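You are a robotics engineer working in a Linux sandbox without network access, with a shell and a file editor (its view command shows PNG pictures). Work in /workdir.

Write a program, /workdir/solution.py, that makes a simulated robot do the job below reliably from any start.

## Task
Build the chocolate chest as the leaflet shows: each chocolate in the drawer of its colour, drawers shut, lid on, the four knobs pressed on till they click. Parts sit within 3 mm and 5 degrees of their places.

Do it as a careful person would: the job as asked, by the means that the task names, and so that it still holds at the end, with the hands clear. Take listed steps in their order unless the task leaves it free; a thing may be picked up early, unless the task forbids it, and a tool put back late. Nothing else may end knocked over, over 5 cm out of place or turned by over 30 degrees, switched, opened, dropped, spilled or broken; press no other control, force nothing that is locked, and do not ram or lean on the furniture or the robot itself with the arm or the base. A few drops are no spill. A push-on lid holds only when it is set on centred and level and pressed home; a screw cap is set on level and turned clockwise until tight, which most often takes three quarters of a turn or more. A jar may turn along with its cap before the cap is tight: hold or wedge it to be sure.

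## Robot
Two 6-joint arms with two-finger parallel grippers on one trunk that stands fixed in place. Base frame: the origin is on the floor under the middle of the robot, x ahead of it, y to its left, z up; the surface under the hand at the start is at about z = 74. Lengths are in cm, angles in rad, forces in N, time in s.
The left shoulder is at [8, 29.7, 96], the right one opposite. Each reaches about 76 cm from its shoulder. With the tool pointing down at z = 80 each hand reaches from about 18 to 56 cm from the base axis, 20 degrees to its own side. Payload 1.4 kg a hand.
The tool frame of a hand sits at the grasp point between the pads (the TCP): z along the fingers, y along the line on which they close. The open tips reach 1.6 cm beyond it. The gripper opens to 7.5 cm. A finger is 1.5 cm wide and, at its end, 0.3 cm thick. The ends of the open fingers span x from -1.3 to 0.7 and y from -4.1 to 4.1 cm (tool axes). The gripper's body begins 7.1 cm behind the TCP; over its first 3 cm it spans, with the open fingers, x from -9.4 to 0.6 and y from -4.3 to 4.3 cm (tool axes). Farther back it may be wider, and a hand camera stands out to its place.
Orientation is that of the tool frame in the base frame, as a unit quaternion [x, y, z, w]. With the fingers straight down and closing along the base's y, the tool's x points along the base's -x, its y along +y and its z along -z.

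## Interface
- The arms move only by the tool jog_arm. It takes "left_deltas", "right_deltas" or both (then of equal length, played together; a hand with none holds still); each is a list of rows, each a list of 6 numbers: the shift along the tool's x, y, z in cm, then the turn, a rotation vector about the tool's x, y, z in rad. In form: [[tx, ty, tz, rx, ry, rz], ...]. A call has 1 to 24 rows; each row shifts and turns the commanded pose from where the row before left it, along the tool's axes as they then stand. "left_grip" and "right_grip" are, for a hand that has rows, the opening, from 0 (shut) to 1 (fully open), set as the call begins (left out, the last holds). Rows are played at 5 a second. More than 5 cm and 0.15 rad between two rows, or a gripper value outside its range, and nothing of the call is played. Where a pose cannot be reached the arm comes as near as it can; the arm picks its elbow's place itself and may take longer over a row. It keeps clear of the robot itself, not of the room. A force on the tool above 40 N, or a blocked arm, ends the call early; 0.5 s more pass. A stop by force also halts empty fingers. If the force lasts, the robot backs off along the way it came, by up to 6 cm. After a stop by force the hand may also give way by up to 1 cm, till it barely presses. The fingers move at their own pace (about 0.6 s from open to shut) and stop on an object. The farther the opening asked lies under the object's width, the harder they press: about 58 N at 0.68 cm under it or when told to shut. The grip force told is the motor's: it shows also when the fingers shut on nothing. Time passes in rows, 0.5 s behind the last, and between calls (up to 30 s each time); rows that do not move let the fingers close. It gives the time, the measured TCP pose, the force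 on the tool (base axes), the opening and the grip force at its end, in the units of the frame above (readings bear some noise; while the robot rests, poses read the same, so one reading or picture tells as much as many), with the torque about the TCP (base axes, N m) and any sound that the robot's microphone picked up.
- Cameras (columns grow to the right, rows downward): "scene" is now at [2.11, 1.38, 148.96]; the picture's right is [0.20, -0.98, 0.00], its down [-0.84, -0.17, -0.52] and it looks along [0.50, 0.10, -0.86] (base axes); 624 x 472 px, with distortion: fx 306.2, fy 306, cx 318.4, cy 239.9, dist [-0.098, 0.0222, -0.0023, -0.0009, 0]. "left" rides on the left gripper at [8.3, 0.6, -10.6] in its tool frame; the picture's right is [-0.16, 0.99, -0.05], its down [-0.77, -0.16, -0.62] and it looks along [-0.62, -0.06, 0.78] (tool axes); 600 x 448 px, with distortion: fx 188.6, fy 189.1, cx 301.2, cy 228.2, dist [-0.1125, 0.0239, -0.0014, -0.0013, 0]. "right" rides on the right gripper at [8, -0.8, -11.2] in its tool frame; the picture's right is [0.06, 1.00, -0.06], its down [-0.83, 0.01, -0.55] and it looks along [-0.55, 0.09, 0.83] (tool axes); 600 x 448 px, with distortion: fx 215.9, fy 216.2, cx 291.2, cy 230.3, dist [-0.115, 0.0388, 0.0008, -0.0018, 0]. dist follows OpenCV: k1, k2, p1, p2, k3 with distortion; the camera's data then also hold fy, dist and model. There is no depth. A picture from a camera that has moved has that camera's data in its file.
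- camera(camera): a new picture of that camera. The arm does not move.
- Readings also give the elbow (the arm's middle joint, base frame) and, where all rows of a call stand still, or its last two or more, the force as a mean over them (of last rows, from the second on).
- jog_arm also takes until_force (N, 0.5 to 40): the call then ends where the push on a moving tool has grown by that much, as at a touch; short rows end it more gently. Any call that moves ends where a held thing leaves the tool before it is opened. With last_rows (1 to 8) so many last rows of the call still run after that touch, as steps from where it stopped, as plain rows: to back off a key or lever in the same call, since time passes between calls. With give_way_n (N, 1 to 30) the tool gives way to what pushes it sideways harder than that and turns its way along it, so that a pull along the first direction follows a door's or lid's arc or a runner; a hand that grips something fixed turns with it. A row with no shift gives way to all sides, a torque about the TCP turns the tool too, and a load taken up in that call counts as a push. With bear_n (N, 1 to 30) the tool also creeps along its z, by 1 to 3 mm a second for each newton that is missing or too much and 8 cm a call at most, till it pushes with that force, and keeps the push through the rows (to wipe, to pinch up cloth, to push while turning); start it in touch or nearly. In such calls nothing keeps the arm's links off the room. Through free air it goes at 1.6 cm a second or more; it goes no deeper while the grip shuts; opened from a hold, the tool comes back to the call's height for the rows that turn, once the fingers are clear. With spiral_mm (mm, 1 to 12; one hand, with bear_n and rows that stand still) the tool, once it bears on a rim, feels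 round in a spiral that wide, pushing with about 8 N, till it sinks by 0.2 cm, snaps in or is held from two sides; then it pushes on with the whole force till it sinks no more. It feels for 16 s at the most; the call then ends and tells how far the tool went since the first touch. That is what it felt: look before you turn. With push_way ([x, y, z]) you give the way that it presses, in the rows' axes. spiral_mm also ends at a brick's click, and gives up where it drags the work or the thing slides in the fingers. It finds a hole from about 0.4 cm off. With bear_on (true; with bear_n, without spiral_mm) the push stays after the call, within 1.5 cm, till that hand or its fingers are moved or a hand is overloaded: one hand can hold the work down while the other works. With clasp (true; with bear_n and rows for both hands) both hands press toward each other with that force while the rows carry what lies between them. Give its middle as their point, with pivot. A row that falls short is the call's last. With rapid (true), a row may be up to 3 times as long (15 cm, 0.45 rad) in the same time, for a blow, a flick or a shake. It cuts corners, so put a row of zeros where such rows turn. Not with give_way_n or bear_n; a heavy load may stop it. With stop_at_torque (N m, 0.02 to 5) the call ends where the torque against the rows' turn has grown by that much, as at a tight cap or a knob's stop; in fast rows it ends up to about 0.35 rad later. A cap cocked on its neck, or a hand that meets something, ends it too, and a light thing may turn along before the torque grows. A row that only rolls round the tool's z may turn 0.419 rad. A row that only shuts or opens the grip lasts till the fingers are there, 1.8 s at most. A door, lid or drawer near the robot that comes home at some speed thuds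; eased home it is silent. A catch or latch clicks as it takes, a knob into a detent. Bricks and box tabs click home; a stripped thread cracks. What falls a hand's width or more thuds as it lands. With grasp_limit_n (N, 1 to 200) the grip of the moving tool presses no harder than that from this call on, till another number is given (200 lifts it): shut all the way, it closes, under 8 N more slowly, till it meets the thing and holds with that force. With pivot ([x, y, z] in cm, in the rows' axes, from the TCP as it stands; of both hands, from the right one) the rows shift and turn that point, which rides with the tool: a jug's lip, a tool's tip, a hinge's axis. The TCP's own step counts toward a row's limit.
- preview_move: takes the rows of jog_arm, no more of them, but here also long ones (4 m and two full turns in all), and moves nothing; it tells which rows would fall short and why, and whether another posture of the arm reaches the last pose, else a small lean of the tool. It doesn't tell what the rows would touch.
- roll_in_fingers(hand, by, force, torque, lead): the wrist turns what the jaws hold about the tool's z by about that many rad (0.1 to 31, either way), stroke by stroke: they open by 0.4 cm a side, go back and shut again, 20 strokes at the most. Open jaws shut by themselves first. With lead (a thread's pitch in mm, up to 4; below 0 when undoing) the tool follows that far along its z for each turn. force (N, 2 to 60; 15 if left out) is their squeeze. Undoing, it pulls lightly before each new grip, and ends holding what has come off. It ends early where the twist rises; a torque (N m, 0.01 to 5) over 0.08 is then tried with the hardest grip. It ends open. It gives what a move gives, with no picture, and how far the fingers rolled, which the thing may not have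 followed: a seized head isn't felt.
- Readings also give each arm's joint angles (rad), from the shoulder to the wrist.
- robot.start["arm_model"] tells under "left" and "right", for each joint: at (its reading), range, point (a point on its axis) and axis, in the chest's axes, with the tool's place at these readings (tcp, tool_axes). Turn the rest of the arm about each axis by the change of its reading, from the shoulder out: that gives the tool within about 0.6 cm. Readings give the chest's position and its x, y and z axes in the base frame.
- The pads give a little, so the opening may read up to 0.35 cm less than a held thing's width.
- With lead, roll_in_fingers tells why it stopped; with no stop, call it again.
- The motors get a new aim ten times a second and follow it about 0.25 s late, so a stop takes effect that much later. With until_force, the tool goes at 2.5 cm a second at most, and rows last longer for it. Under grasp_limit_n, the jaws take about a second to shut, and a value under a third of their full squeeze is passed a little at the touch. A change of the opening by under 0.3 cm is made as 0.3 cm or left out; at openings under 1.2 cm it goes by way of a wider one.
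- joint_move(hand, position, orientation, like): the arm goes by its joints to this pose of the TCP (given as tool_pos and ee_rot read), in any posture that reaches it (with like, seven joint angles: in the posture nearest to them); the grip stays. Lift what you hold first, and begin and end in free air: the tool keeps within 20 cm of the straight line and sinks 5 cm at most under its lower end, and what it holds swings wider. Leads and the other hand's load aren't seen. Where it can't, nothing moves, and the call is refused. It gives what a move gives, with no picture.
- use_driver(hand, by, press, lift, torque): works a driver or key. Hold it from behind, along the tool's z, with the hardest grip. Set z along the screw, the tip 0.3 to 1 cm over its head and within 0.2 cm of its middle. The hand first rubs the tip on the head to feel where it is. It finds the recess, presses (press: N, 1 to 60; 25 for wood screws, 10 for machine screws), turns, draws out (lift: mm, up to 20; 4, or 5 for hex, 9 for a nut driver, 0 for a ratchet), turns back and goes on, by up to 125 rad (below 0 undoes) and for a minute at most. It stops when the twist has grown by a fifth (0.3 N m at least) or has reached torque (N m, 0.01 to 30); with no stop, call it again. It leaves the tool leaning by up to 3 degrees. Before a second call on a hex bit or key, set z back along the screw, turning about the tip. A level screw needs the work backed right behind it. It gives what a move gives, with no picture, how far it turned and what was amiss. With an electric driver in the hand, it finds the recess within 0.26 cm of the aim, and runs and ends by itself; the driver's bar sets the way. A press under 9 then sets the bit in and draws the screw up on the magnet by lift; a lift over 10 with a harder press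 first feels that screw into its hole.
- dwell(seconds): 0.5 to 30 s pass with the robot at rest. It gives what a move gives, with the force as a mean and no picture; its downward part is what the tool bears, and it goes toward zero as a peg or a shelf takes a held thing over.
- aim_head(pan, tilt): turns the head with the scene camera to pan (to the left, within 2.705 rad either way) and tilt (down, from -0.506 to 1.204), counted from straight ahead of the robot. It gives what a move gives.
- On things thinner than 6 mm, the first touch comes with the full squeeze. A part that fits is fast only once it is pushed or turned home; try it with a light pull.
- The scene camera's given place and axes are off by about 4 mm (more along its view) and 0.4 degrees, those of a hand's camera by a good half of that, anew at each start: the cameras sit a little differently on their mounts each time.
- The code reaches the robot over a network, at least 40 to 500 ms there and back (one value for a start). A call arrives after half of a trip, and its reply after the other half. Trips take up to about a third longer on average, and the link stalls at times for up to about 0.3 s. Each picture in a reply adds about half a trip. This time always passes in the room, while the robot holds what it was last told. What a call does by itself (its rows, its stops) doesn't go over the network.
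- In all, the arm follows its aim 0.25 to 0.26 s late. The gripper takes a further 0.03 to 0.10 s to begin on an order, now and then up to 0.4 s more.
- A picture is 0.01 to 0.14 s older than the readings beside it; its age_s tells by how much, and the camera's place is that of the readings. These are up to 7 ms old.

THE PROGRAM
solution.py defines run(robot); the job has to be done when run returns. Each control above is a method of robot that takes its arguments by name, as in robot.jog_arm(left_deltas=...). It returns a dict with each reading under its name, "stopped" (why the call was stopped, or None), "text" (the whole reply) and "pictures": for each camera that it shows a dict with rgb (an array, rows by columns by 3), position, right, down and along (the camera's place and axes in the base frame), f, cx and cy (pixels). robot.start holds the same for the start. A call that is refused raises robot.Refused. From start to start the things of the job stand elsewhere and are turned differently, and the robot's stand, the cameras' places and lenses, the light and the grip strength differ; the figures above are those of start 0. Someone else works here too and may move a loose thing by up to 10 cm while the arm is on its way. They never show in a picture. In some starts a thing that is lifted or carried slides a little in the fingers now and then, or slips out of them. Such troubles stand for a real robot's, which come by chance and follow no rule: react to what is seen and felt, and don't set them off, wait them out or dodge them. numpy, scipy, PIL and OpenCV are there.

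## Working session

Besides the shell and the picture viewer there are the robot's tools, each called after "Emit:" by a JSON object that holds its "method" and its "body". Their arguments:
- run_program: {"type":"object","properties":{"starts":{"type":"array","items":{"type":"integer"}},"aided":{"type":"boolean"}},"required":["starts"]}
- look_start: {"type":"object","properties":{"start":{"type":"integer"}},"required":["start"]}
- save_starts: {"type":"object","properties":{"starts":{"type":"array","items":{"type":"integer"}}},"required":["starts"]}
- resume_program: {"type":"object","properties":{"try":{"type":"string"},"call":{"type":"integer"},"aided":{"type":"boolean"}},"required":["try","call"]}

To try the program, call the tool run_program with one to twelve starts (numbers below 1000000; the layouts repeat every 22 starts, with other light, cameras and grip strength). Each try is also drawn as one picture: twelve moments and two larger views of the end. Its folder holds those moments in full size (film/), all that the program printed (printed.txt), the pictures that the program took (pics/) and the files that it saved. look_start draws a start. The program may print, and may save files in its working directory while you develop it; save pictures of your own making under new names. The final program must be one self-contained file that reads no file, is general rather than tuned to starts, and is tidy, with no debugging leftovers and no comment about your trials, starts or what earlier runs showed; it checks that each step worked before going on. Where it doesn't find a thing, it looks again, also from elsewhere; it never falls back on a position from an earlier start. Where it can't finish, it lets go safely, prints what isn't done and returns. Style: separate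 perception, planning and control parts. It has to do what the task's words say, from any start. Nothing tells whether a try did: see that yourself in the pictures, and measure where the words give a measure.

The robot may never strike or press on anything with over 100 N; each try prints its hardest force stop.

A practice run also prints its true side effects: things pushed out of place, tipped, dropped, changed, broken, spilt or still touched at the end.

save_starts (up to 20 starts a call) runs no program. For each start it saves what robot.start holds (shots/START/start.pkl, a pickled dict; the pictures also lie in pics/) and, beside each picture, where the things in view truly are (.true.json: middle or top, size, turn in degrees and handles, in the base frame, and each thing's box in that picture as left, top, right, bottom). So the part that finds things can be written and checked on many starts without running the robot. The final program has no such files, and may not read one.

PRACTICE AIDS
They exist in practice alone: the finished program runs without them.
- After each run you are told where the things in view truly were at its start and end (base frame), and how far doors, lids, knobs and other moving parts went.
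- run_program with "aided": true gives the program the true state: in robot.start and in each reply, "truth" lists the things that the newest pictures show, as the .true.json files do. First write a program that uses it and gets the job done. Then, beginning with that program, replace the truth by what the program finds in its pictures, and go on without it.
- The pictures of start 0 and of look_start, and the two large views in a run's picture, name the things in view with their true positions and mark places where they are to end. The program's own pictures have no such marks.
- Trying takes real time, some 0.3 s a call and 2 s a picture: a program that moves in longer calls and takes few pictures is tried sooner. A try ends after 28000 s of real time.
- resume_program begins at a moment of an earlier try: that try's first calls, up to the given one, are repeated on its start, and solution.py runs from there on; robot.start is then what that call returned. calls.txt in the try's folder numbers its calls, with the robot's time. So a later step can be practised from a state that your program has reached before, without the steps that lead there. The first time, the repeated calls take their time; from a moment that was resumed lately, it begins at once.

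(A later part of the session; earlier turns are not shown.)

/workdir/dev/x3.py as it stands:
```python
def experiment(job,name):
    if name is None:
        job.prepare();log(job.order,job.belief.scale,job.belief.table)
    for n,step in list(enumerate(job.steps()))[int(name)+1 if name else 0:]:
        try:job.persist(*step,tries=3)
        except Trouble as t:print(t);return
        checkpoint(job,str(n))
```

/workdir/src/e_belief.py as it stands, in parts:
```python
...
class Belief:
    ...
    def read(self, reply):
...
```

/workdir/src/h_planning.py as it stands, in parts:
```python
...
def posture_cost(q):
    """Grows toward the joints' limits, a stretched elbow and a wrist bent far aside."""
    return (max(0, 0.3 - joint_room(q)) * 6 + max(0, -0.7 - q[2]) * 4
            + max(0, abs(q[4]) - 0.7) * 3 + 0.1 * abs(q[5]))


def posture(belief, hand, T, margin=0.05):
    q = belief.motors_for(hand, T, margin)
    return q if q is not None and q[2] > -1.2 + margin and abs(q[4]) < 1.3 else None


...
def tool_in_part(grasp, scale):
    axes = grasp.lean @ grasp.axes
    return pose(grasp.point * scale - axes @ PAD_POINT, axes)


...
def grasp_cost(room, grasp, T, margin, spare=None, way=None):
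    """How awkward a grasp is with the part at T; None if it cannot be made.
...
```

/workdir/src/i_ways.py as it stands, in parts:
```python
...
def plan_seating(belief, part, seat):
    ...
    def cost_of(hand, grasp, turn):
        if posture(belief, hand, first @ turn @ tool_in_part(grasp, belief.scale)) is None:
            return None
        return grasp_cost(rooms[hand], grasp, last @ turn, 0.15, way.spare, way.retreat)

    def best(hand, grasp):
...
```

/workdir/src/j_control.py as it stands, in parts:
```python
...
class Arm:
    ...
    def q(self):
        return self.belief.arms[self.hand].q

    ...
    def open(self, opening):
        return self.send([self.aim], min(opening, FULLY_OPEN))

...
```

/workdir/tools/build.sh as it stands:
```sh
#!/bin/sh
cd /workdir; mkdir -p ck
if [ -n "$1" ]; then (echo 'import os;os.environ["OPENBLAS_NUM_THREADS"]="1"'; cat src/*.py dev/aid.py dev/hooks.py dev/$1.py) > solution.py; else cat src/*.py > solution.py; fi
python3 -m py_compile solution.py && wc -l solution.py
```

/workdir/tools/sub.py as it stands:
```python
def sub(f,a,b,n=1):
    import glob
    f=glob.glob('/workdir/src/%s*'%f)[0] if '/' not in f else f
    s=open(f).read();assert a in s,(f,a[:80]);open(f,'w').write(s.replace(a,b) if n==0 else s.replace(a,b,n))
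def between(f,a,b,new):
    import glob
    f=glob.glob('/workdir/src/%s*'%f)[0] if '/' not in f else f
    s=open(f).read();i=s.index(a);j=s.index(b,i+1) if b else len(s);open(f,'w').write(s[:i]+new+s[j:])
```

```bash
cd /workdir && python3 - <<'E'
exec(open('tools/sub.py').read())
sub('h_','max(0, -0.7 - q[2]) * 4','max(0, -0.3 - q[2]) ** 2 * 4')
sub('i_','''        if posture(belief, hand, first @ turn @ tool_in_part(grasp, belief.scale)) is None:
            return None
        return grasp_cost(rooms[hand], grasp, last @ turn, 0.15, way.spare, way.retreat)
''','''        before = posture(belief, hand, first @ turn @ tool_in_part(grasp, belief.scale))
        if before is None:
            return None
        cost = grasp_cost(rooms[hand], grasp, last @ turn, 0.15, way.spare, way.retreat)
        return None if cost is None else cost + 2 * posture_cost(before)
''')
E
echo "    job.park();job.survey();print('DONE')" >> dev/x3.py; tools/build.sh x3
```

```text
2516 solution.py
```

Emit:
{"method": "run_program", "body": {"starts": [0,1,3,4,5,6,8,9,10,11], "aided": true}}

```text
start 0: the program ran to its end; ended at 1386 s after 927 calls; force stops 0; side effects: none; picture: runs/038_start0/film.png
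truly, at the start (base frame, cm): chest carcass middle [50.6, 8.3, 78.6], turned 124.0 degrees; gold divider middle [64.2, 48.1, 76.4], turned -6.0 degrees; white shelf insert middle [51.2, 55.6, 75.9], turned -113.0 degrees; gold bow lid middle [52.1, -21.5, 75.6], turned 166.0 degrees; red paper drawer middle [64.4, 26.1, 75.7], turned -115.0 degrees; red foil chocolate middle [63.4, -7.0, 75.2], turned -81.0 degrees; purple paper drawer middle [51.9, 42.6, 75.7], turned 68.0 degrees; purple foil chocolate middle [58.6, 21.2, 75.2], turned -68.0 degrees; green paper drawer middle [49.4, 22.2, 75.7], turned -105.0 degrees; green foil chocolate middle [31.7, 33.2, 75.2], turned 94.0 degrees; blue paper drawer middle [66.4, 36.7, 75.7], turned 83.0 degrees; blue foil chocolate middle [63.3, 7.7, 75.2], turned 151.0 degrees; gold drawer knob middle [38.7, 13.2, 75.0], turned 74.0 degrees; gold drawer knob middle [69.9, 19.5, 75.0], turned -83.0 degrees; gold drawer knob middle [51.7, 28.5, 75.0], turned -90.0 degrees; gold drawer knob middle [31.8, -1.9, 75.0], turned -34.0 degrees
truly, at the end (base frame, cm): chest carcass middle [39.5, -4.4, 78.6], turned -134.0 degrees; gold divider middle [39.7, -4.5, 76.6], turned -135.0 degrees; white shelf insert middle [39.7, -4.5, 80.2], turned -134.0 degrees; gold bow lid middle [39.7, -4.5, 83.8], turned -134.0 degrees; red paper drawer middle [41.6, -1.9, 76.5], turned -134.0 degrees; red foil chocolate middle [41.9, -2.2, 76.3], turned 179.0 degrees; purple paper drawer middle [37.1, -6.6, 76.5], turned -134.0 degrees; purple foil chocolate middle [37.3, -6.8, 76.3], turned -128.0 degrees; green paper drawer middle [41.5, -2.0, 80.3], turned -134.0 degrees; blue paper drawer middle [37.2, -6.3, 80.3], turned -134.0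 degrees; gold drawer knob middle [38.7, 0.9, 76.5], turned 46.0 degrees; gold drawer knob middle [34.2, -3.5, 80.3], turned -134.0 degrees; gold drawer knob middle [38.6, 0.8, 80.3], turned 46.0 degrees; gold drawer knob middle [34.2, -3.8, 76.5], turned -134.0 degrees; large white cake slice middle [42.9, -62.3, 76.9], turned -96.0 degrees; large pink cake slice middle [42.0, -71.3, 76.9], turned -96.0 degrees
ck0:164 ck1:237 ck2:272 ck3:349 ck4:405 ck5:446 ck6:545 ck7:582 ck8:636 ck9:664 ck10:699 ck11:751 ck12:799 ck13:863 ck14:922 DONE
cpu 85 calls 927

start 1: the program ran to its end; ended at 287 s after 154 calls; force stops 0; side effects: none; picture: runs/038_start1/film.png
truly, at the start (base frame, cm): chest carcass middle [51.9, 7.7, 78.0], turned -99.0 degrees; gold divider middle [56.3, 41.4, 75.8], turned 0.0 degrees; white shelf insert middle [46.3, 45.7, 75.3], turned -102.0 degrees; gold bow lid middle [41.7, -34.3, 75.0], turned -91.0 degrees; red paper drawer middle [56.3, 30.4, 75.1], turned -107.0 degrees; green paper drawer middle [40.0, 16.8, 75.1], turned 77.0 degrees; green foil chocolate middle [52.2, -10.9, 74.5], turned -101.0 degrees; blue paper drawer middle [63.1, 20.0, 75.1], turned 89.0 degrees; blue foil chocolate middle [65.4, -0.5, 74.5], turned -19.0 degrees; purple paper drawer middle [45.6, 28.5, 75.1], turned -121.0 degrees; purple foil chocolate middle [30.1, -11.8, 74.5], turned 102.0 degrees; gold drawer knob middle [36.7, -6.8, 74.3], turned 35.0 degrees; gold drawer knob middle [50.5, -4.8, 74.3], turned -171.0 degrees; gold drawer knob middle [60.7, -1.8, 74.3], turned 68.0 degrees; gold drawer knob middle [43.6, -6.6, 74.3], turned 152.0 degrees
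truly, at the end (base frame, cm): chest carcass middle [43.8, 2.4, 78.0], turned -126.0 degrees; gold divider middle [56.3, 41.4, 75.8], turned 0.0 degrees; white shelf insert middle [46.3, 45.7, 75.3], turned -102.0 degrees; gold bow lid middle [41.7, -34.3, 75.0], turned -91.0 degrees; red paper drawer middle [56.3, 30.4, 75.1], turned -107.0 degrees; red foil chocolate middle [60.0, 4.2, 74.5], turned -168.0 degrees; green paper drawer middle [32.6, 34.9, 75.1], turned 30.0 degrees; green foil chocolate middle [52.2, -10.9, 74.5], turned -101.0 degrees; blue paper drawer middle [63.1, 20.0, 75.1], turned 89.0 degrees; blue foil chocolate middle [65.4, -0.5, 74.5], turned -19.0 degrees; purple paper drawer middle [45.6, 28.5, 75.1], turned -121.0 degrees; purple foil chocolate middle [30.1, -11.8, 74.5], turned 102.0 degrees; gold drawer knob middle [36.7, -6.8, 74.3], turned 35.0 degrees; gold drawer knob middle [50.5, -4.8, 74.3], turned -171.0 degrees; gold drawer knob middle [60.7, -1.8, 74.3], turned 68.0 degrees; gold drawer knob middle [28.5, 19.5, 74.3], turned -179.0 degrees
the green drawer is not in the hand; trying again
the divider lies otherwise than planned for; trying again
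the divider lies otherwise than planned for; trying again
the divider could not be fitted
cpu 17 calls 154

start 3: the program ran to its end; ended at 1199 s after 711 calls; force stops 0; side effects: chest shelf is still touched; picture: runs/038_start3/film.png
truly, at the start (base frame, cm): chest carcass middle [50.8, 16.4, 79.0], turned 40.0 degrees; gold divider middle [49.8, 61.0, 77.0], turned 8.0 degrees; white shelf insert middle [29.3, 27.0, 76.6], turned -50.0 degrees; gold bow lid middle [53.6, -7.1, 76.3], turned -115.0 degrees; red paper drawer middle [49.4, 52.4, 76.4], turned -38.0 degrees; red foil chocolate middle [59.1, 5.9, 75.9], turned -25.0 degrees; purple paper drawer middle [40.0, 31.7, 76.4], turned -89.0 degrees; purple foil chocolate middle [61.5, 25.9, 75.9], turned 95.0 degrees; green paper drawer middle [39.1, 44.9, 76.4], turned -108.0 degrees; green foil chocolate middle [46.0, 26.9, 75.9], turned 113.0 degrees; blue paper drawer middle [61.4, 34.2, 76.4], turned -98.0 degrees; blue foil chocolate middle [32.9, -3.9, 75.9], turned -66.0 degrees; gold drawer knob middle [43.3, 3.3, 75.7], turned -47.0 degrees; gold drawer knob middle [39.8, 16.1, 75.7], turned 122.0 degrees; gold drawer knob middle [61.9, 39.9, 75.7], turned -26.0 degrees; gold drawer knob middle [50.0, 34.2, 75.7], turned -1.0 degrees
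truly, at the end (base frame, cm): chest carcass middle [41.1, -2.4, 79.0], turned -130.0 degrees; gold divider middle [41.1, -2.4, 77.5], turned -130.0 degrees; white shelf insert middle [40.7, -2.0, 86.8], turned -130.0 degrees; gold bow lid middle [53.6, -7.1, 76.3], turned -115.0 degrees; red paper drawer middle [42.7, 0.0, 77.1], turned -129.0 degrees; red foil chocolate middle [43.1, -0.3, 76.9], turned -125.0 degrees; purple paper drawer middle [39.1, -4.6, 77.1], turned -130.0 degrees; purple foil chocolate middle [39.5, -4.9, 76.9], turned 98.0 degrees; blue foil chocolate middle [27.9, 13.7, 75.9], turned -40.0 degrees; gold drawer knob middle [31.9, -14.4, 75.7], turned -51.0 degrees; gold drawer knob middle [39.8, 16.1, 75.7], turned 122.0 degrees; large white cake slice middle [55.5, -51.3, 77.6], turned -82.0 degrees; blue card pack middle [82.7, -8.4, 76.4], turned -74.0 degrees; large pink cake slice middle [56.8, -60.2, 77.6], turned -82.0 degrees
ck0:150 ck1:193 ck2:238 ck3:295 ck4:349 the shelf does not go in; trying again
the shelf does not go in; trying again
the shelf does not go in; trying again
the shelf could not be fitted
cpu 65 calls 711

start 4: the program ran to its end; ended at 1259 s after 794 calls; force stops 0; side effects: chest knob is still touched; picture: runs/038_start4/film.png
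truly, at the start (base frame, cm): chest carcass middle [52.6, 11.1, 79.3], turned -16.0 degrees; gold divider middle [64.8, 43.4, 77.1], turned -14.0 degrees; white shelf insert middle [32.1, 10.7, 76.6], turned -120.0 degrees; gold bow lid middle [52.7, 46.5, 76.3], turned 7.0 degrees; red paper drawer middle [52.1, 34.4, 76.3], turned -104.0 degrees; red foil chocolate middle [61.2, -14.9, 75.8], turned -151.0 degrees; purple paper drawer middle [65.9, 19.2, 76.3], turned -78.0 degrees; purple foil chocolate middle [56.0, -6.8, 75.8], turned -24.0 degrees; green paper drawer middle [66.7, 33.2, 76.3], turned -101.0 degrees; green foil chocolate middle [43.8, -13.5, 75.8], turned -85.0 degrees; blue paper drawer middle [51.3, 24.6, 76.3], turned -83.0 degrees; blue foil chocolate middle [50.5, -0.6, 75.8], turned -17.0 degrees; gold drawer knob middle [45.1, -24.2, 75.6], turned -68.0 degrees; gold drawer knob middle [33.7, -4.4, 75.6], turned -57.0 degrees; gold drawer knob middle [46.0, -3.6, 75.6], turned 4.0 degrees; gold drawer knob middle [42.6, 33.2, 75.6], turned 140.0 degrees
truly, at the end (base frame, cm): chest carcass middle [43.7, 2.3, 79.3], turned -124.0 degrees; gold divider middle [43.9, 2.1, 77.3], turned -124.0 degrees; white shelf insert middle [43.9, 2.2, 81.1], turned -124.0 degrees; gold bow lid middle [43.8, 2.2, 84.9], turned -124.0 degrees; red paper drawer middle [45.3, 5.1, 77.2], turned -124.0 degrees; purple paper drawer middle [41.7, -0.4, 77.2], turned -124.0 degrees; green paper drawer middle [45.2, 5.1, 81.2], turned -124.0 degrees; blue paper drawer middle [41.7, -0.3, 81.2], turned -124.0 degrees; gold drawer knob middle [40.1, 8.9, 79.6], turned -124.0 degrees; gold drawer knob middle [38.1, 2.0, 77.2], turned -124.0 degrees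; gold drawer knob middle [54.7, -4.6, 75.5], turned -75.0 degrees; large white cake slice middle [25.7, -60.7, 77.8], turned -91.0 degrees; large pink cake slice middle [38.9, -59.9, 77.8], turned -154.0 degrees; large pink cake slice middle [26.6, -71.9, 77.8], turned -104.0 degrees; large white cake slice middle [35.7, -74.1, 77.8], turned -104.0 degrees; large white cake slice middle [44.7, -68.0, 77.8], turned -117.0 degrees
the knob is not in the hand; trying again
ck0:235 ck1:285 ck2:329 ck3:393 ck4:427 ck5:472 ck6:510 ck7:549 ck8:587 ck9:617 ck10:646 ck11:690 the right hand does not get to its place; trying again
the right hand does not get to its place; trying again
the right hand does not get to its place; trying again
the knob could not be fitted
cpu 72 calls 794

start 5: the program ran to its end; ended at 1139 s after 689 calls; force stops 0; side effects: chest shelf is still touched; picture: runs/038_start5/film.png
truly, at the start (base frame, cm): chest carcass middle [36.3, 15.3, 78.7], turned -139.0 degrees; gold divider middle [58.6, 48.0, 76.8], turned -5.0 degrees; white shelf insert middle [36.1, 38.0, 76.3], turned 89.0 degrees; gold bow lid middle [33.4, -16.5, 76.1], turned 21.0 degrees; green paper drawer middle [54.3, 24.8, 76.1], turned -102.0 degrees; green foil chocolate middle [55.8, -24.6, 75.6], turned -173.0 degrees; blue paper drawer middle [57.9, 32.8, 76.1], turned 94.0 degrees; blue foil chocolate middle [51.3, 3.4, 75.6], turned 130.0 degrees; purple paper drawer middle [44.8, 28.4, 76.1], turned -95.0 degrees; purple foil chocolate middle [58.6, 17.7, 75.6], turned -78.0 degrees; red paper drawer middle [46.6, 37.0, 76.1], turned 112.0 degrees; red foil chocolate middle [54.8, -14.6, 75.6], turned -143.0 degrees; gold drawer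 knob middle [55.7, 3.5, 75.5], turned 41.0 degrees; gold drawer knob middle [44.6, -5.4, 75.5], turned 93.0 degrees; gold drawer knob middle [38.2, -8.1, 75.5], turned -60.0 degrees; gold drawer knob middle [25.3, 0.6, 75.5], turned 146.0 degrees
truly, at the end (base frame, cm): chest carcass middle [43.5, 8.4, 78.7], turned -120.0 degrees; gold divider middle [43.4, 8.5, 77.2], turned -120.0 degrees; white shelf insert middle [43.0, 8.7, 86.4], turned -120.0 degrees; gold bow lid middle [33.4, -16.5, 76.1], turned 21.0 degrees; green paper drawer middle [44.8, 10.9, 76.9], turned -120.0 degrees; green foil chocolate middle [45.1, 10.7, 76.7], turned 142.0 degrees; blue paper drawer middle [41.9, 6.1, 76.9], turned -120.0 degrees; blue foil chocolate middle [42.3, 5.9, 76.7], turned -142.0 degrees; purple paper drawer middle [44.8, 28.4, 76.1], turned -95.0 degrees; purple foil chocolate middle [58.6, 17.7, 75.6], turned -78.0 degrees; red foil chocolate middle [54.8, -14.6, 75.6], turned -143.0 degrees; gold drawer knob middle [55.7, 3.5, 75.5], turned 41.0 degrees; gold drawer knob middle [44.6, -5.4, 75.5], turned 93.0 degrees; gold drawer knob middle [38.2, -8.1, 75.5], turned -60.0 degrees; gold drawer knob middle [25.3, 0.6, 75.5], turned 146.0 degrees; large white cake slice middle [37.7, -56.5, 77.4], turned -93.0 degrees
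the carcass is not where it was; trying again
ck0:129 ck1:191 ck2:232 ck3:262 ck4:321 the shelf does not go in; trying again
the shelf does not go in; trying again
the shelf does not go in; trying again
the shelf could not be fitted
cpu 56 calls 689

start 6: the program ran to its end; ended at 1416 s after 1004 calls; force stops 0; side effects: none; picture: runs/038_start6/film.png
truly, at the start (base frame, cm): chest carcass middle [53.9, -4.5, 79.4], turned -174.0 degrees; gold divider middle [58.7, 32.5, 77.1], turned -7.0 degrees; white shelf insert middle [29.0, 39.0, 76.7], turned -124.0 degrees; gold bow lid middle [49.2, -38.9, 76.4], turned 112.0 degrees; red paper drawer middle [40.5, 14.5, 76.4], turned -109.0 degrees; red foil chocolate middle [30.4, -28.1, 75.9], turned -35.0 degrees; purple paper drawer middle [55.1, 11.0, 76.4], turned -116.0 degrees; purple foil chocolate middle [35.2, -3.4, 75.9], turned -59.0 degrees; green paper drawer middle [70.8, 16.5, 76.4], turned -116.0 degrees; green foil chocolate middle [28.6, -15.6, 75.9], turned -41.0 degrees; blue paper drawer middle [42.9, 24.1, 76.4], turned -58.0 degrees; blue foil chocolate middle [38.8, -7.9, 75.9], turned 104.0 degrees; gold drawer knob middle [53.0, -19.0, 75.7], turned -54.0 degrees; gold drawer knob middle [45.4, -20.4, 75.7], turned 120.0 degrees; gold drawer knob middle [47.9, 10.2, 75.7], turned 159.0 degrees; gold drawer knob middle [42.0, 0.9, 75.7], turned -68.0 degrees
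truly, at the end (base frame, cm): chest carcass middle [41.4, -2.3, 79.4], turned -132.0 degrees; gold divider middle [41.6, -2.5, 77.3], turned -132.0 degrees; white shelf insert middle [41.6, -2.5, 81.1], turned -132.0 degrees; gold bow lid middle [41.7, -2.5, 84.8], turned 48.0 degrees; red paper drawer middle [43.3, 0.2, 77.2], turned -133.0 degrees; red foil chocolate middle [43.5, -0.2, 77.0], turned -49.0 degrees; purple paper drawer middle [39.1, -4.6, 77.2], turned -131.0 degrees; purple foil chocolate middle [39.5, -4.9, 77.0], turned -39.0 degrees; green paper drawer middle [43.4, 0.1, 81.2], turned -132.0 degrees; blue paper drawer middle [39.1, -4.6, 81.2], turned -132.0 degrees; gold drawer knob middle [40.2, 2.9, 81.1], turned -132.0 degrees; gold drawer knob middle [40.3, 3.0, 77.2], turned 47.0 degrees; gold drawer knob middle [36.0, -1.8, 81.1], turned 48.0 degrees; gold drawer knob middle [36.0, -1.8, 77.2], turned 49.0 degrees; large white cake slice middle [30.3, -74.8, 77.5], turned -148.0 degrees
ck0:235 ck1:280 ck2:319 ck3:364 ck4:412 ck5:470 ck6:510 ck7:550 ck8:580 ck9:610 ck10:656 the hand does not get to the knob; trying again
ck11:781 the hand does not get to the knob; trying again
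ck12:871 ck13:919 ck14:990 DONE
cpu 86 calls 1004

start 8: the program ran to its end; ended at 208 s after 153 calls; force stops 0; side effects: none; picture: runs/038_start8/film.png
truly, at the start (base frame, cm): chest carcass middle [51.1, -15.2, 78.8], turned -117.0 degrees; gold divider middle [55.1, 36.9, 76.8], turned -2.0 degrees; white shelf insert middle [27.1, 27.9, 76.4], turned -121.0 degrees; gold bow lid middle [40.0, -32.9, 76.1], turned -95.0 degrees; green paper drawer middle [46.3, 18.7, 76.1], turned 97.0 degrees; green foil chocolate middle [33.3, 4.8, 75.7], turned 107.0 degrees; red paper drawer middle [56.0, 25.2, 76.1], turned 71.0 degrees; red foil chocolate middle [60.2, 17.0, 75.7], turned 125.0 degrees; blue paper drawer middle [45.1, 28.3, 76.1], turned -95.0 degrees; blue foil chocolate middle [41.3, -0.2, 75.7], turned 28.0 degrees; purple paper drawer middle [47.6, 9.9, 76.1], turned -96.0 degrees; purple foil chocolate middle [56.2, -1.1, 75.7], turned 138.0 degrees; gold drawer knob middle [48.6, 1.1, 75.5], turned -130.0 degrees; gold drawer knob middle [37.6, -2.8, 75.5], turned -11.0 degrees; gold drawer knob middle [59.6, 10.2, 75.5], turned 17.0 degrees; gold drawer knob middle [51.2, -38.0, 75.5], turned -136.0 degrees
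truly, at the end (base frame, cm): chest carcass middle [39.2, -4.7, 78.8], turned -135.0 degrees; gold divider middle [55.1, 36.9, 76.8], turned -2.0 degrees; white shelf insert middle [27.1, 27.9, 76.4], turned -121.0 degrees; gold bow lid middle [40.0, -32.9, 76.1], turned -95.0 degrees; green paper drawer middle [46.3, 18.7, 76.1], turned 97.0 degrees; green foil chocolate middle [33.4, 17.4, 75.7], turned 107.0 degrees; red paper drawer middle [56.0, 25.2, 76.1], turned 71.0 degrees; red foil chocolate middle [60.2, 17.0, 75.7], turned 125.0 degrees; blue paper drawer middle [45.1, 28.3, 76.1], turned -95.0 degrees; blue foil chocolate middle [27.4, 11.4, 75.7], turned 58.0 degrees; purple paper drawer middle [47.6, 9.9, 76.1], turned -96.0 degrees; purple foil chocolate middle [56.2, -1.1, 75.7], turned 138.0 degrees; gold drawer knob middle [48.6, 1.1, 75.5], turned -130.0 degrees; gold drawer knob middle [29.4, -16.8, 75.5], turned -10.0 degrees; gold drawer knob middle [59.6, 10.2, 75.5], turned 17.0 degrees; gold drawer knob middle [51.2, -38.0, 75.5], turned -136.0 degrees
the divider is not in the hand; trying again
no way to grasp the divider; trying again
no way to grasp the divider; trying again
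the divider could not be fitted
cpu 15 calls 153

start 9: the program ran to its end; ended at 529 s after 356 calls; force stops 0; side effects: chest shelf is still touched; picture: runs/038_start9/film.png
truly, at the start (base frame, cm): chest carcass middle [24.3, 38.6, 77.1], turned -24.0 degrees; gold divider middle [44.4, 60.2, 75.2], turned 12.0 degrees; white shelf insert middle [24.1, 56.2, 74.7], turned -59.0 degrees; gold bow lid middle [46.9, -6.6, 74.5], turned -84.0 degrees; green paper drawer middle [49.2, 51.7, 74.5], turned -105.0 degrees; green foil chocolate middle [49.6, 10.6, 74.0], turned -150.0 degrees; purple paper drawer middle [40.1, 34.9, 74.5], turned 84.0 degrees; purple foil chocolate middle [36.7, 17.4, 74.0], turned 30.0 degrees; red paper drawer middle [36.9, 46.2, 74.5], turned -82.0 degrees; red foil chocolate middle [60.5, 8.9, 74.0], turned 27.0 degrees; blue paper drawer middle [47.4, 40.1, 74.5], turned 106.0 degrees; blue foil chocolate middle [28.9, 7.5, 74.0], turned -121.0 degrees; gold drawer knob middle [55.0, -4.7, 73.9], turned 157.0 degrees; gold drawer knob middle [31.0, 22.9, 73.9], turned 49.0 degrees; gold drawer knob middle [46.6, 27.1, 73.9], turned 67.0 degrees; gold drawer knob middle [44.8, -17.7, 73.9], turned 66.0 degrees
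truly, at the end (base frame, cm): chest carcass middle [41.8, -2.6, 77.1], turned -131.0 degrees; gold divider middle [41.9, -2.7, 75.4], turned -132.0 degrees; white shelf insert middle [23.8, 45.0, 95.5], turned -45.0 degrees; gold bow lid middle [34.0, -17.9, 74.5], turned -179.0 degrees; green paper drawer middle [43.5, -0.3, 75.3], turned -131.0 degrees; green foil chocolate middle [43.7, -0.4, 75.1], turned 113.0 degrees; purple paper drawer middle [39.7, -4.7, 75.3], turned -131.0 degrees; purple foil chocolate middle [40.0, -5.0, 75.1], turned 109.0 degrees; red paper drawer middle [36.9, 46.2, 74.5], turned -82.0 degrees; red foil chocolate middle [60.5, 8.9, 74.0], turned 27.0 degrees; blue paper drawer middle [47.4, 40.1, 74.5], turned 106.0 degrees; blue foil chocolate middle [28.9, 7.5, 74.0], turned -121.0 degrees; gold drawer knob middle [55.0, -4.7, 73.9], turned 157.0 degrees; gold drawer knob middle [31.0, 22.9, 73.9], turned 49.0 degrees; gold drawer knob middle [46.6, 27.1, 73.9], turned 67.0 degrees; gold drawer knob middle [44.8, -17.7, 73.9], turned 66.0 degrees
ck0:130 ck1:189 ck2:230 ck3:257 ck4:294 the shelf is not in the hand; trying again
the shelf is not to be seen; trying again
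the shelf is not to be seen; trying again
the shelf could not be fitted
cpu 38 calls 356

start 10: the program ran to its end; ended at 315 s after 194 calls; force stops 0; side effects: none; picture: runs/038_start10/film.png
truly, at the start (base frame, cm): chest carcass middle [57.0, 9.8, 78.2], turned 129.0 degrees; gold divider middle [52.1, 54.7, 75.9], turned 5.0 degrees; white shelf insert middle [42.2, 55.9, 75.5], turned 37.0 degrees; gold bow lid middle [51.9, -12.9, 75.2], turned -80.0 degrees; blue paper drawer middle [57.8, 35.1, 75.2], turned 62.0 degrees; blue foil chocolate middle [31.6, -3.9, 74.7], turned -35.0 degrees; green paper drawer middle [37.8, 41.3, 75.2], turned 115.0 degrees; green foil chocolate middle [70.2, -1.1, 74.7], turned -95.0 degrees; purple paper drawer middle [62.8, 26.6, 75.2], turned -92.0 degrees; purple foil chocolate middle [45.4, 6.5, 74.7], turned 160.0 degrees; red paper drawer middle [49.5, 25.0, 75.2], turned -90.0 degrees; red foil chocolate middle [60.0, -8.8, 74.7], turned 101.0 degrees; gold drawer knob middle [32.1, -7.8, 74.5], turned 1.0 degrees; gold drawer knob middle [34.8, 28.6, 74.5], turned -85.0 degrees; gold drawer knob middle [33.2, 23.1, 74.5], turned 38.0 degrees; gold drawer knob middle [60.3, -25.1, 74.5], turned -59.0 degrees
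truly, at the end (base frame, cm): chest carcass middle [42.0, 0.8, 78.2], turned -129.0 degrees; gold divider middle [52.1, 54.7, 75.9], turned 5.0 degrees; white shelf insert middle [42.2, 55.9, 75.5], turned 37.0 degrees; gold bow lid middle [51.9, -12.9, 75.2], turned -80.0 degrees; blue paper drawer middle [57.8, 35.1, 75.2], turned 62.0 degrees; blue foil chocolate middle [27.5, 34.1, 74.7], turned -34.0 degrees; green paper drawer middle [37.8, 41.3, 75.2], turned 115.0 degrees; green foil chocolate middle [70.2, -1.1, 74.7], turned -95.0 degrees; purple paper drawer middle [62.8, 26.6, 75.2], turned -92.0 degrees; purple foil chocolate middle [36.0, -17.9, 74.7], turned 163.0 degrees; red paper drawer middle [49.5, 25.0, 75.2], turned -90.0 degrees; red foil chocolate middle [60.0, -8.8, 74.7], turned 101.0 degrees; gold drawer knob middle [32.1, -7.8, 74.5], turned 1.0 degrees; gold drawer knob middle [34.8, 28.6, 74.5], turned -85.0 degrees; gold drawer knob middle [33.2, 23.1, 74.5], turned 38.0 degrees; gold drawer knob middle [60.3, -25.1, 74.5], turned -59.0 degrees
the carcass is not in the hand; trying again
the divider is not where it was; trying again
the divider is not to be seen; trying again
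the divider could not be fitted
cpu 19 calls 194

start 11: the program ran to its end; ended at 1039 s after 727 calls; force stops 0; side effects: none; picture: runs/038_start11/film.png
truly, at the start (base frame, cm): chest carcass middle [39.1, 16.7, 79.4], turned -106.0 degrees; gold divider middle [62.3, 39.9, 77.2], turned -5.0 degrees; white shelf insert middle [44.6, 44.3, 76.7], turned -111.0 degrees; gold bow lid middle [54.8, -27.4, 76.4], turned -129.0 degrees; blue paper drawer middle [57.3, 31.9, 76.4], turned 102.0 degrees; blue foil chocolate middle [36.0, -5.8, 75.9], turned 46.0 degrees; green paper drawer middle [54.6, 19.3, 76.4], turned 92.0 degrees; green foil chocolate middle [44.4, -5.9, 75.9], turned 88.0 degrees; purple paper drawer middle [64.9, 17.9, 76.4], turned -110.0 degrees; purple foil chocolate middle [61.5, -1.2, 75.9], turned 45.0 degrees; red paper drawer middle [42.2, 29.6, 76.4], turned -92.0 degrees; red foil chocolate middle [51.2, 12.1, 75.9], turned 105.0 degrees; gold drawer knob middle [56.0, -6.9, 75.7], turned -114.0 degrees; gold drawer knob middle [48.5, 7.8, 75.7], turned -151.0 degrees; gold drawer knob middle [49.1, -6.9, 75.7], turned -47.0 degrees; gold drawer knob middle [65.9, -11.7, 75.7], turned -130.0 degrees
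truly, at the end (base frame, cm): chest carcass middle [44.3, -5.4, 79.4], turned -143.0 degrees; white shelf insert middle [44.5, -5.6, 81.1], turned -143.0 degrees; gold bow lid middle [54.8, -27.4, 76.4], turned -129.0 degrees; blue paper drawer middle [46.8, -3.3, 77.3], turned -143.0 degrees; green paper drawer middle [41.6, -7.2, 77.3], turned -143.0 degrees; purple paper drawer middle [41.6, 2.3, 77.6], turned -141.0 degrees; purple foil chocolate middle [61.5, -1.2, 75.9], turned 45.0 degrees; red paper drawer middle [41.7, -7.1, 81.2], turned -143.0 degrees; red foil chocolate middle [51.2, 12.1, 75.9], turned 105.0 degrees; gold drawer knob middle [56.0, -6.9, 75.7], turned -114.0 degrees; gold drawer knob middle [32.1, 19.5, 75.7], turned -129.0 degrees; gold drawer knob middle [50.0, -8.2, 75.7], turned -43.0 degrees; gold drawer knob middle [65.9, -11.7, 75.7], turned -130.0 degrees; blue card pack middle [80.8, -35.7, 76.4], turned -95.0 degrees; leaflet middle [86.2, 3.2, 88.7], turned -94.0 degrees
the hand does not get to the divider; trying again
ck0:282 ck1:341 ck2:399 the green chocolate is not where it was; trying again
ck3:443 ck4:475 ck5:544 ck6:579 the purple drawer does not shut; trying again
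the carcass is not to be seen; trying again
the carcass is not to be seen; trying again
the purple drawer could not be fitted
cpu 62 calls 727
```

```bash
cd /workdir; wc -l src/*.py; ls runs | tail -15; cat tools/lg.sh; cat tools/build.sh; cat dev/x3.py; cat dev/hooks.py; cat dev/aid.py
```

```text
   214 src/a_geometry.py
    86 src/b_solids.py
   117 src/c_models.py
   245 src/d_picture.py
   207 src/e_belief.py
   248 src/f_tracker.py
   176 src/g_search.py
   316 src/h_planning.py
    95 src/i_ways.py
   231 src/j_control.py
   258 src/k_skills.py
   121 src/l_fitting.py
    65 src/m_job.py
  2379 total
033_start2
034_start2
035_start2
036_start2
037_start2
038_start0
038_start1
038_start10
038_start11
038_start3
038_start4
038_start5
038_start6
038_start8
038_start9
#!/bin/bash
# lg.sh RUN from to [g]
f=$(ls -d /workdir/runs/$1* | head -1)/log.txt
awk -v a=$2 -v b=$3 '{n=substr($1,2)+0} n>=a&&n<=b' $f | if [ "$4" = g ]; then cat; elif [ "$4" = s ]; then grep -v ' glide \| look '; else grep -v ' glide '; fi | sed -E 's/ [0-9]+s\]/]/; s/-0\.( |\])/0\1/g; s/([0-9])\.( |\])/\1\2/g; s/  */ /g; s/\[ /[/g; s/ \]/]/g; s/chocolate/choc/g' | cut -c1-200
#!/bin/sh
cd /workdir; mkdir -p ck
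if [ -n "$1" ]; then (echo 'import os;os.environ["OPENBLAS_NUM_THREADS"]="1"'; cat src/*.py dev/aid.py dev/hooks.py dev/$1.py) > solution.py; else cat src/*.py > solution.py; fi
python3 -m py_compile solution.py && wc -l solution.py
def experiment(job,name):
    if name is None:
        job.prepare();log(job.order,job.belief.scale,job.belief.table)
    for n,step in list(enumerate(job.steps()))[int(name)+1 if name else 0:]:
        try:job.persist(*step,tries=3)
        except Trouble as t:print(t);return
        checkpoint(job,str(n))
    job.park();job.survey();print('DONE')

import pickle,os,time,sys,traceback
class Spy:
    def __init__(s,robot):s.r=robot;s.start=robot.start;s.Refused=robot.Refused;s.n=0;s.clock=robot.start.get('clock',0);s.truth=None
    def __getattr__(s,k):
        if k.startswith('__'):raise AttributeError(k)
        def f(**kw):
            s.n+=1
            try:r=getattr(s.r,k)(**kw)
            except s.Refused as e:s.n-=1;log('REFUSED',k,e);raise
            s.clock=r.get('clock',s.clock);s.truth=r.get('truth',s.truth)
            if k=='camera':s.sum=int(np.asarray(r['pictures'][kw['camera']]['rgb']).sum(dtype='i8'))
            if r.get('stopped'):log('STOP',r['stopped'][:150])
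            extra=[l for l in r['text'].split('\n') if l and not l.startswith(('clock','left','right','chest','head'))]
            if extra and k!='camera' and not r.get('stopped'):log('TEXT',' | '.join(extra)[:260])
            return r
        return f
SPY=None
def log(*a):
    with open('log.txt','a') as f:print('[%d %.0fs]'%(SPY.n,SPY.clock),*[round(float(x),2) if isinstance(x,(float,np.floating)) else x for x in a],file=f)
def mm(T):return (untwist(T)*([10]*3+[57.3]*3)).round(1)
_track=track
def track(view,focus=(),**kw):
    B=view.belief;C0=view.camera()[0];before={p:p.local.copy() for p in focus}
    _track(view,focus,**kw)
    if view.name!='scene':
        log('look',view.name[0],mm(inv(C0)@view.camera()[0]),sum(f.good for f in view.fits.values()),*['| %s %s'%(p.name,'%d %.2f %.2f %.2f %s'%(f.good,f.support,f.fill,f.shown,mm(inv(before[p])@p.local)) if (f:=view.fits.get(p)) else 'unseen') for p in dict.fromkeys(focus)])
    os.makedirs('ov',exist_ok=True)
    placed=view.bodies()
    pickle.dump((view.name,view.lens.gain,view.told,inv(view.camera()[0])@pose(Z*(B.table+MAT)),B.arms[view.name].gap if view.name!='scene' else 0,
        [((k.kind,k.flavour) if isinstance(k,Part) else k,T,s,view.confirms(k),k in view.fits,k in focus) for k,(sh,T,s) in placed.items() if isinstance(k,Part) or k==view.name],SPY.sum),open('ov/%03d.pkl'%SPY.n,'wb'))
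def wrap_method(cls,name,pre=None,post=None):
    f=getattr(cls,name)
    def g(s,*a,**k):
        if pre:pre(s,*a,**k)
        r=f(s,*a,**k)
        if post:post(s,r,*a,**k)
        return r
    g.__name__=name;setattr(cls,name,g)
wrap_method(Worker,'pick',lambda s,p,h,g:log('PICK',p.name,h,g.style,g.point,g.pitch,round(57.3*norm(rot_log(g.lean))),'at',s.belief.pose(p)[:2,3].round(),round(math.degrees(yaw_of(s.belief.pose(p))))))
wrap_method(Worker,'take_hold',lambda s,a,p,g:log('gap',a.gap,'of',g.width*s.belief.scale,a.reply[a.hand+'_grasp_force'],'force',a.force))
wrap_method(Worker,'set_down',lambda s,a,p,T:log('SETDOWN',p.name,T[:2,3].round(),round(math.degrees(yaw_of(T)))))
wrap_method(Worker,'survey',None,lambda s,r:log('SURVEY missing',[p.name for p in s.belief.parts if not p.located]))
def _steer(s,r,arm,p,par,local,pts,step):
    pl=s.place_on(par,local);R=s.belief.pose(par)[:3,:3];k=s.belief.scale
    e=(apply(s.belief.pose(p),pts*k)-apply(pl,pts*k))@R*10
    log('STEER',p.name,step.offset[1:3,3],r,e[0].round(1),e[-1].round(1),'F',arm.force.round())
wrap_method(Fitter,'steer',None,_steer)
wrap_method(Fitter,'insert',None,lambda s,r,p,par,seat:log('INSERTED',p.name,mm(inv(s.belief.scaled(seat))@p.local)))
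wrap_method(Fitter,'shut_drawer',None,lambda s,r,p,seat:log('SHUT',p.name,mm(inv(s.belief.scaled(seat))@p.local)))
wrap_method(Arm,'relax',lambda s:log('RELAX',s.hand,((s.aim-s.q)*1000).round()))
def _glide(s,r,poses,*a,**k):
    q=s.motors(poses[-1])
    log('  glide',s.hand[0],r,'left',mm(inv(poses[-1])@s.tool),'aim-q',((s.aim-s.q)*1000).round().astype(int),'way',getattr(s,'way',np.zeros(6)).astype(int),'dq',None if q is None else ((q-s.q)*1000).round().astype(int),'q2 %.2f'%s.q[2])
wrap_method(Arm,'glide',None,_glide)
wrap_method(Arm,'nudge',None,lambda s,r,T,c:_glide(s,'nudge',[T]))
_print=print
def print(*a,**k):
    if 'file' not in k:log('PRINT',*a)
    _print(*a,**k)
def checkpoint(job,name):
    for a in job.arms.values():a.robot=None
    job.robot=None;job.arms['left'].robot=SPY;job.arms['left'].send([job.arms['left'].aim]);job.arms['left'].robot=None
    class P(pickle.Pickler):
        def persistent_id(s,o):
            return o.__name__ if isinstance(o,type) and globals().get(o.__name__) is o and o.__module__==Part.__module__ else None
    f='/workdir/ck/%.1f_%.2f.pkl'%(SPY.clock,job.arms['left'].reply['left_tool_pos'][0]);P(open(f,'wb')).dump((job,name,SPY.n))
    job.robot=SPY
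    for a in job.arms.values():a.robot=SPY
    log('CHECKPOINT',name);_print('ck%s:%d'%(name,SPY.n),end=' ')
def restore(robot):
    import glob
    class U(pickle.Unpickler):
        def persistent_load(s,n):return globals()[n]
    key=lambda f:(lambda c,x:abs(c-robot.start['clock'])+5*abs(x-robot.start['left_tool_pos'][0]))(*map(float,os.path.basename(f)[:-4].split('_')))
    f=min(sorted(glob.glob('/workdir/ck/*.pkl'),key=os.path.getmtime)[::-1],key=key);job,name,SPY.n=U(open(f,'rb')).load();log('RESTORED',f,name,key(f))
    job.robot=SPY
    for a in job.arms.values():a.robot=SPY
    for p in job.belief.parts:p.shape=shape_of(p.kind,p.flavour);[p.__dict__.setdefault(k,v) for k,v in vars(Part(p.kind,p.flavour)).items()]
    for a in job.arms.values():a.clicks=0
    return job,name
def run(robot):
    global SPY
    SPY=Spy(robot);t0=time.process_time()
    job,name=restore(robot) if robot.start.get('clock',0)>1 else (Builder(SPY),None)
    try:experiment(job,name)
    except Exception:
        log(traceback.format_exc());_print(traceback.format_exc()[-700:])
    _print('cpu %.0f calls %d'%(time.process_time()-t0,SPY.n))
_clasp=clasp
def clasp(rest,forces):
    r=_clasp(rest,forces);log('CLASP',norm(list(forces.values())[0]),r,[a.clicks for a in rest],*[mm(inv(forward(a.hand,q))@forward(a.hand,a.q)) for a,q in rest.items()]);return r
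np.set_printoptions(precision=2,suppress=True,linewidth=200)
def parse_truth(tr):
    out=[]
    for t in tr:
        n=t['name'];w=n.split()
        k={'chest carcass':'carcass','gold divider':'divider','white shelf insert':'shelf','gold bow lid':'lid','gold drawer knob':'knob'}.get(n)
        if 'paper drawer' in n:k=w[0]+' drawer'
        if 'foil chocolate' in n:k=w[0]+' chocolate'
        if not k:continue
        T=pose([*t['centre'][:2],t['foot_top_z'][0]],rot_z(rad(t['yaw'])))
        if 'drawer' in k:T=T@pose([0,0.25,0])
        out.append((k,T,t))
    return out
def truth_scale(tr):
    ref={'carcass':[15,9.25,9.06],'shelf':[12.15,6.43,3.8],'lid':[13.75,8.0,3.18]}
    a=b=0
    for k,T,t in parse_truth(tr):
        if k in ref:a+=np.dot(ref[k],t['size']);b+=np.dot(ref[k],ref[k])
    return a/b
def overlay(view,zoom=2,focus=None,size=None):
    v=cv2.resize(np.clip(view.image[...,::-1],0,255).astype('u1'),None,fx=zoom,fy=zoom,interpolation=cv2.INTER_CUBIC)
    placed=view.bodies();st=view.stage(list(placed.values()));c=view.lens.centre
    for i,k in enumerate(placed):
        if isinstance(k,tuple):continue
        o=st.outline(i,5/zoom+1)
        if k is focus and len(o.pixels):c=o.pixels.mean(0)
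        col=(255,255,0) if view.confirms(k) else (0,0,255) if k in view.fits else (0,255,255)
        for u in o.pixels:
            u=np.round((u+.5)*zoom-.5).astype(int);v[u[1]:u[1]+1+(zoom>2),u[0]:u[0]+1+(zoom>2)]=col
    if size:
        x0,y0=(np.clip(c-size/2,0,np.array(view.lens.size)-size)*zoom).astype(int);v=v[y0:y0+int(size*zoom),x0:x0+int(size*zoom)]
    return np.ascontiguousarray(v[::-1,::-1] if view.name!='scene' else v)
def grid(ims,cols,f):
    H=max(i.shape[0] for i in ims);W=max(i.shape[1] for i in ims);M=np.zeros((-(-len(ims)//cols)*H,cols*W,3),'u1')
    for k,i in enumerate(ims): M[k//cols*H:k//cols*H+i.shape[0],k%cols*W:k%cols*W+i.shape[1]]=i
    cv2.imwrite(f,M)
```

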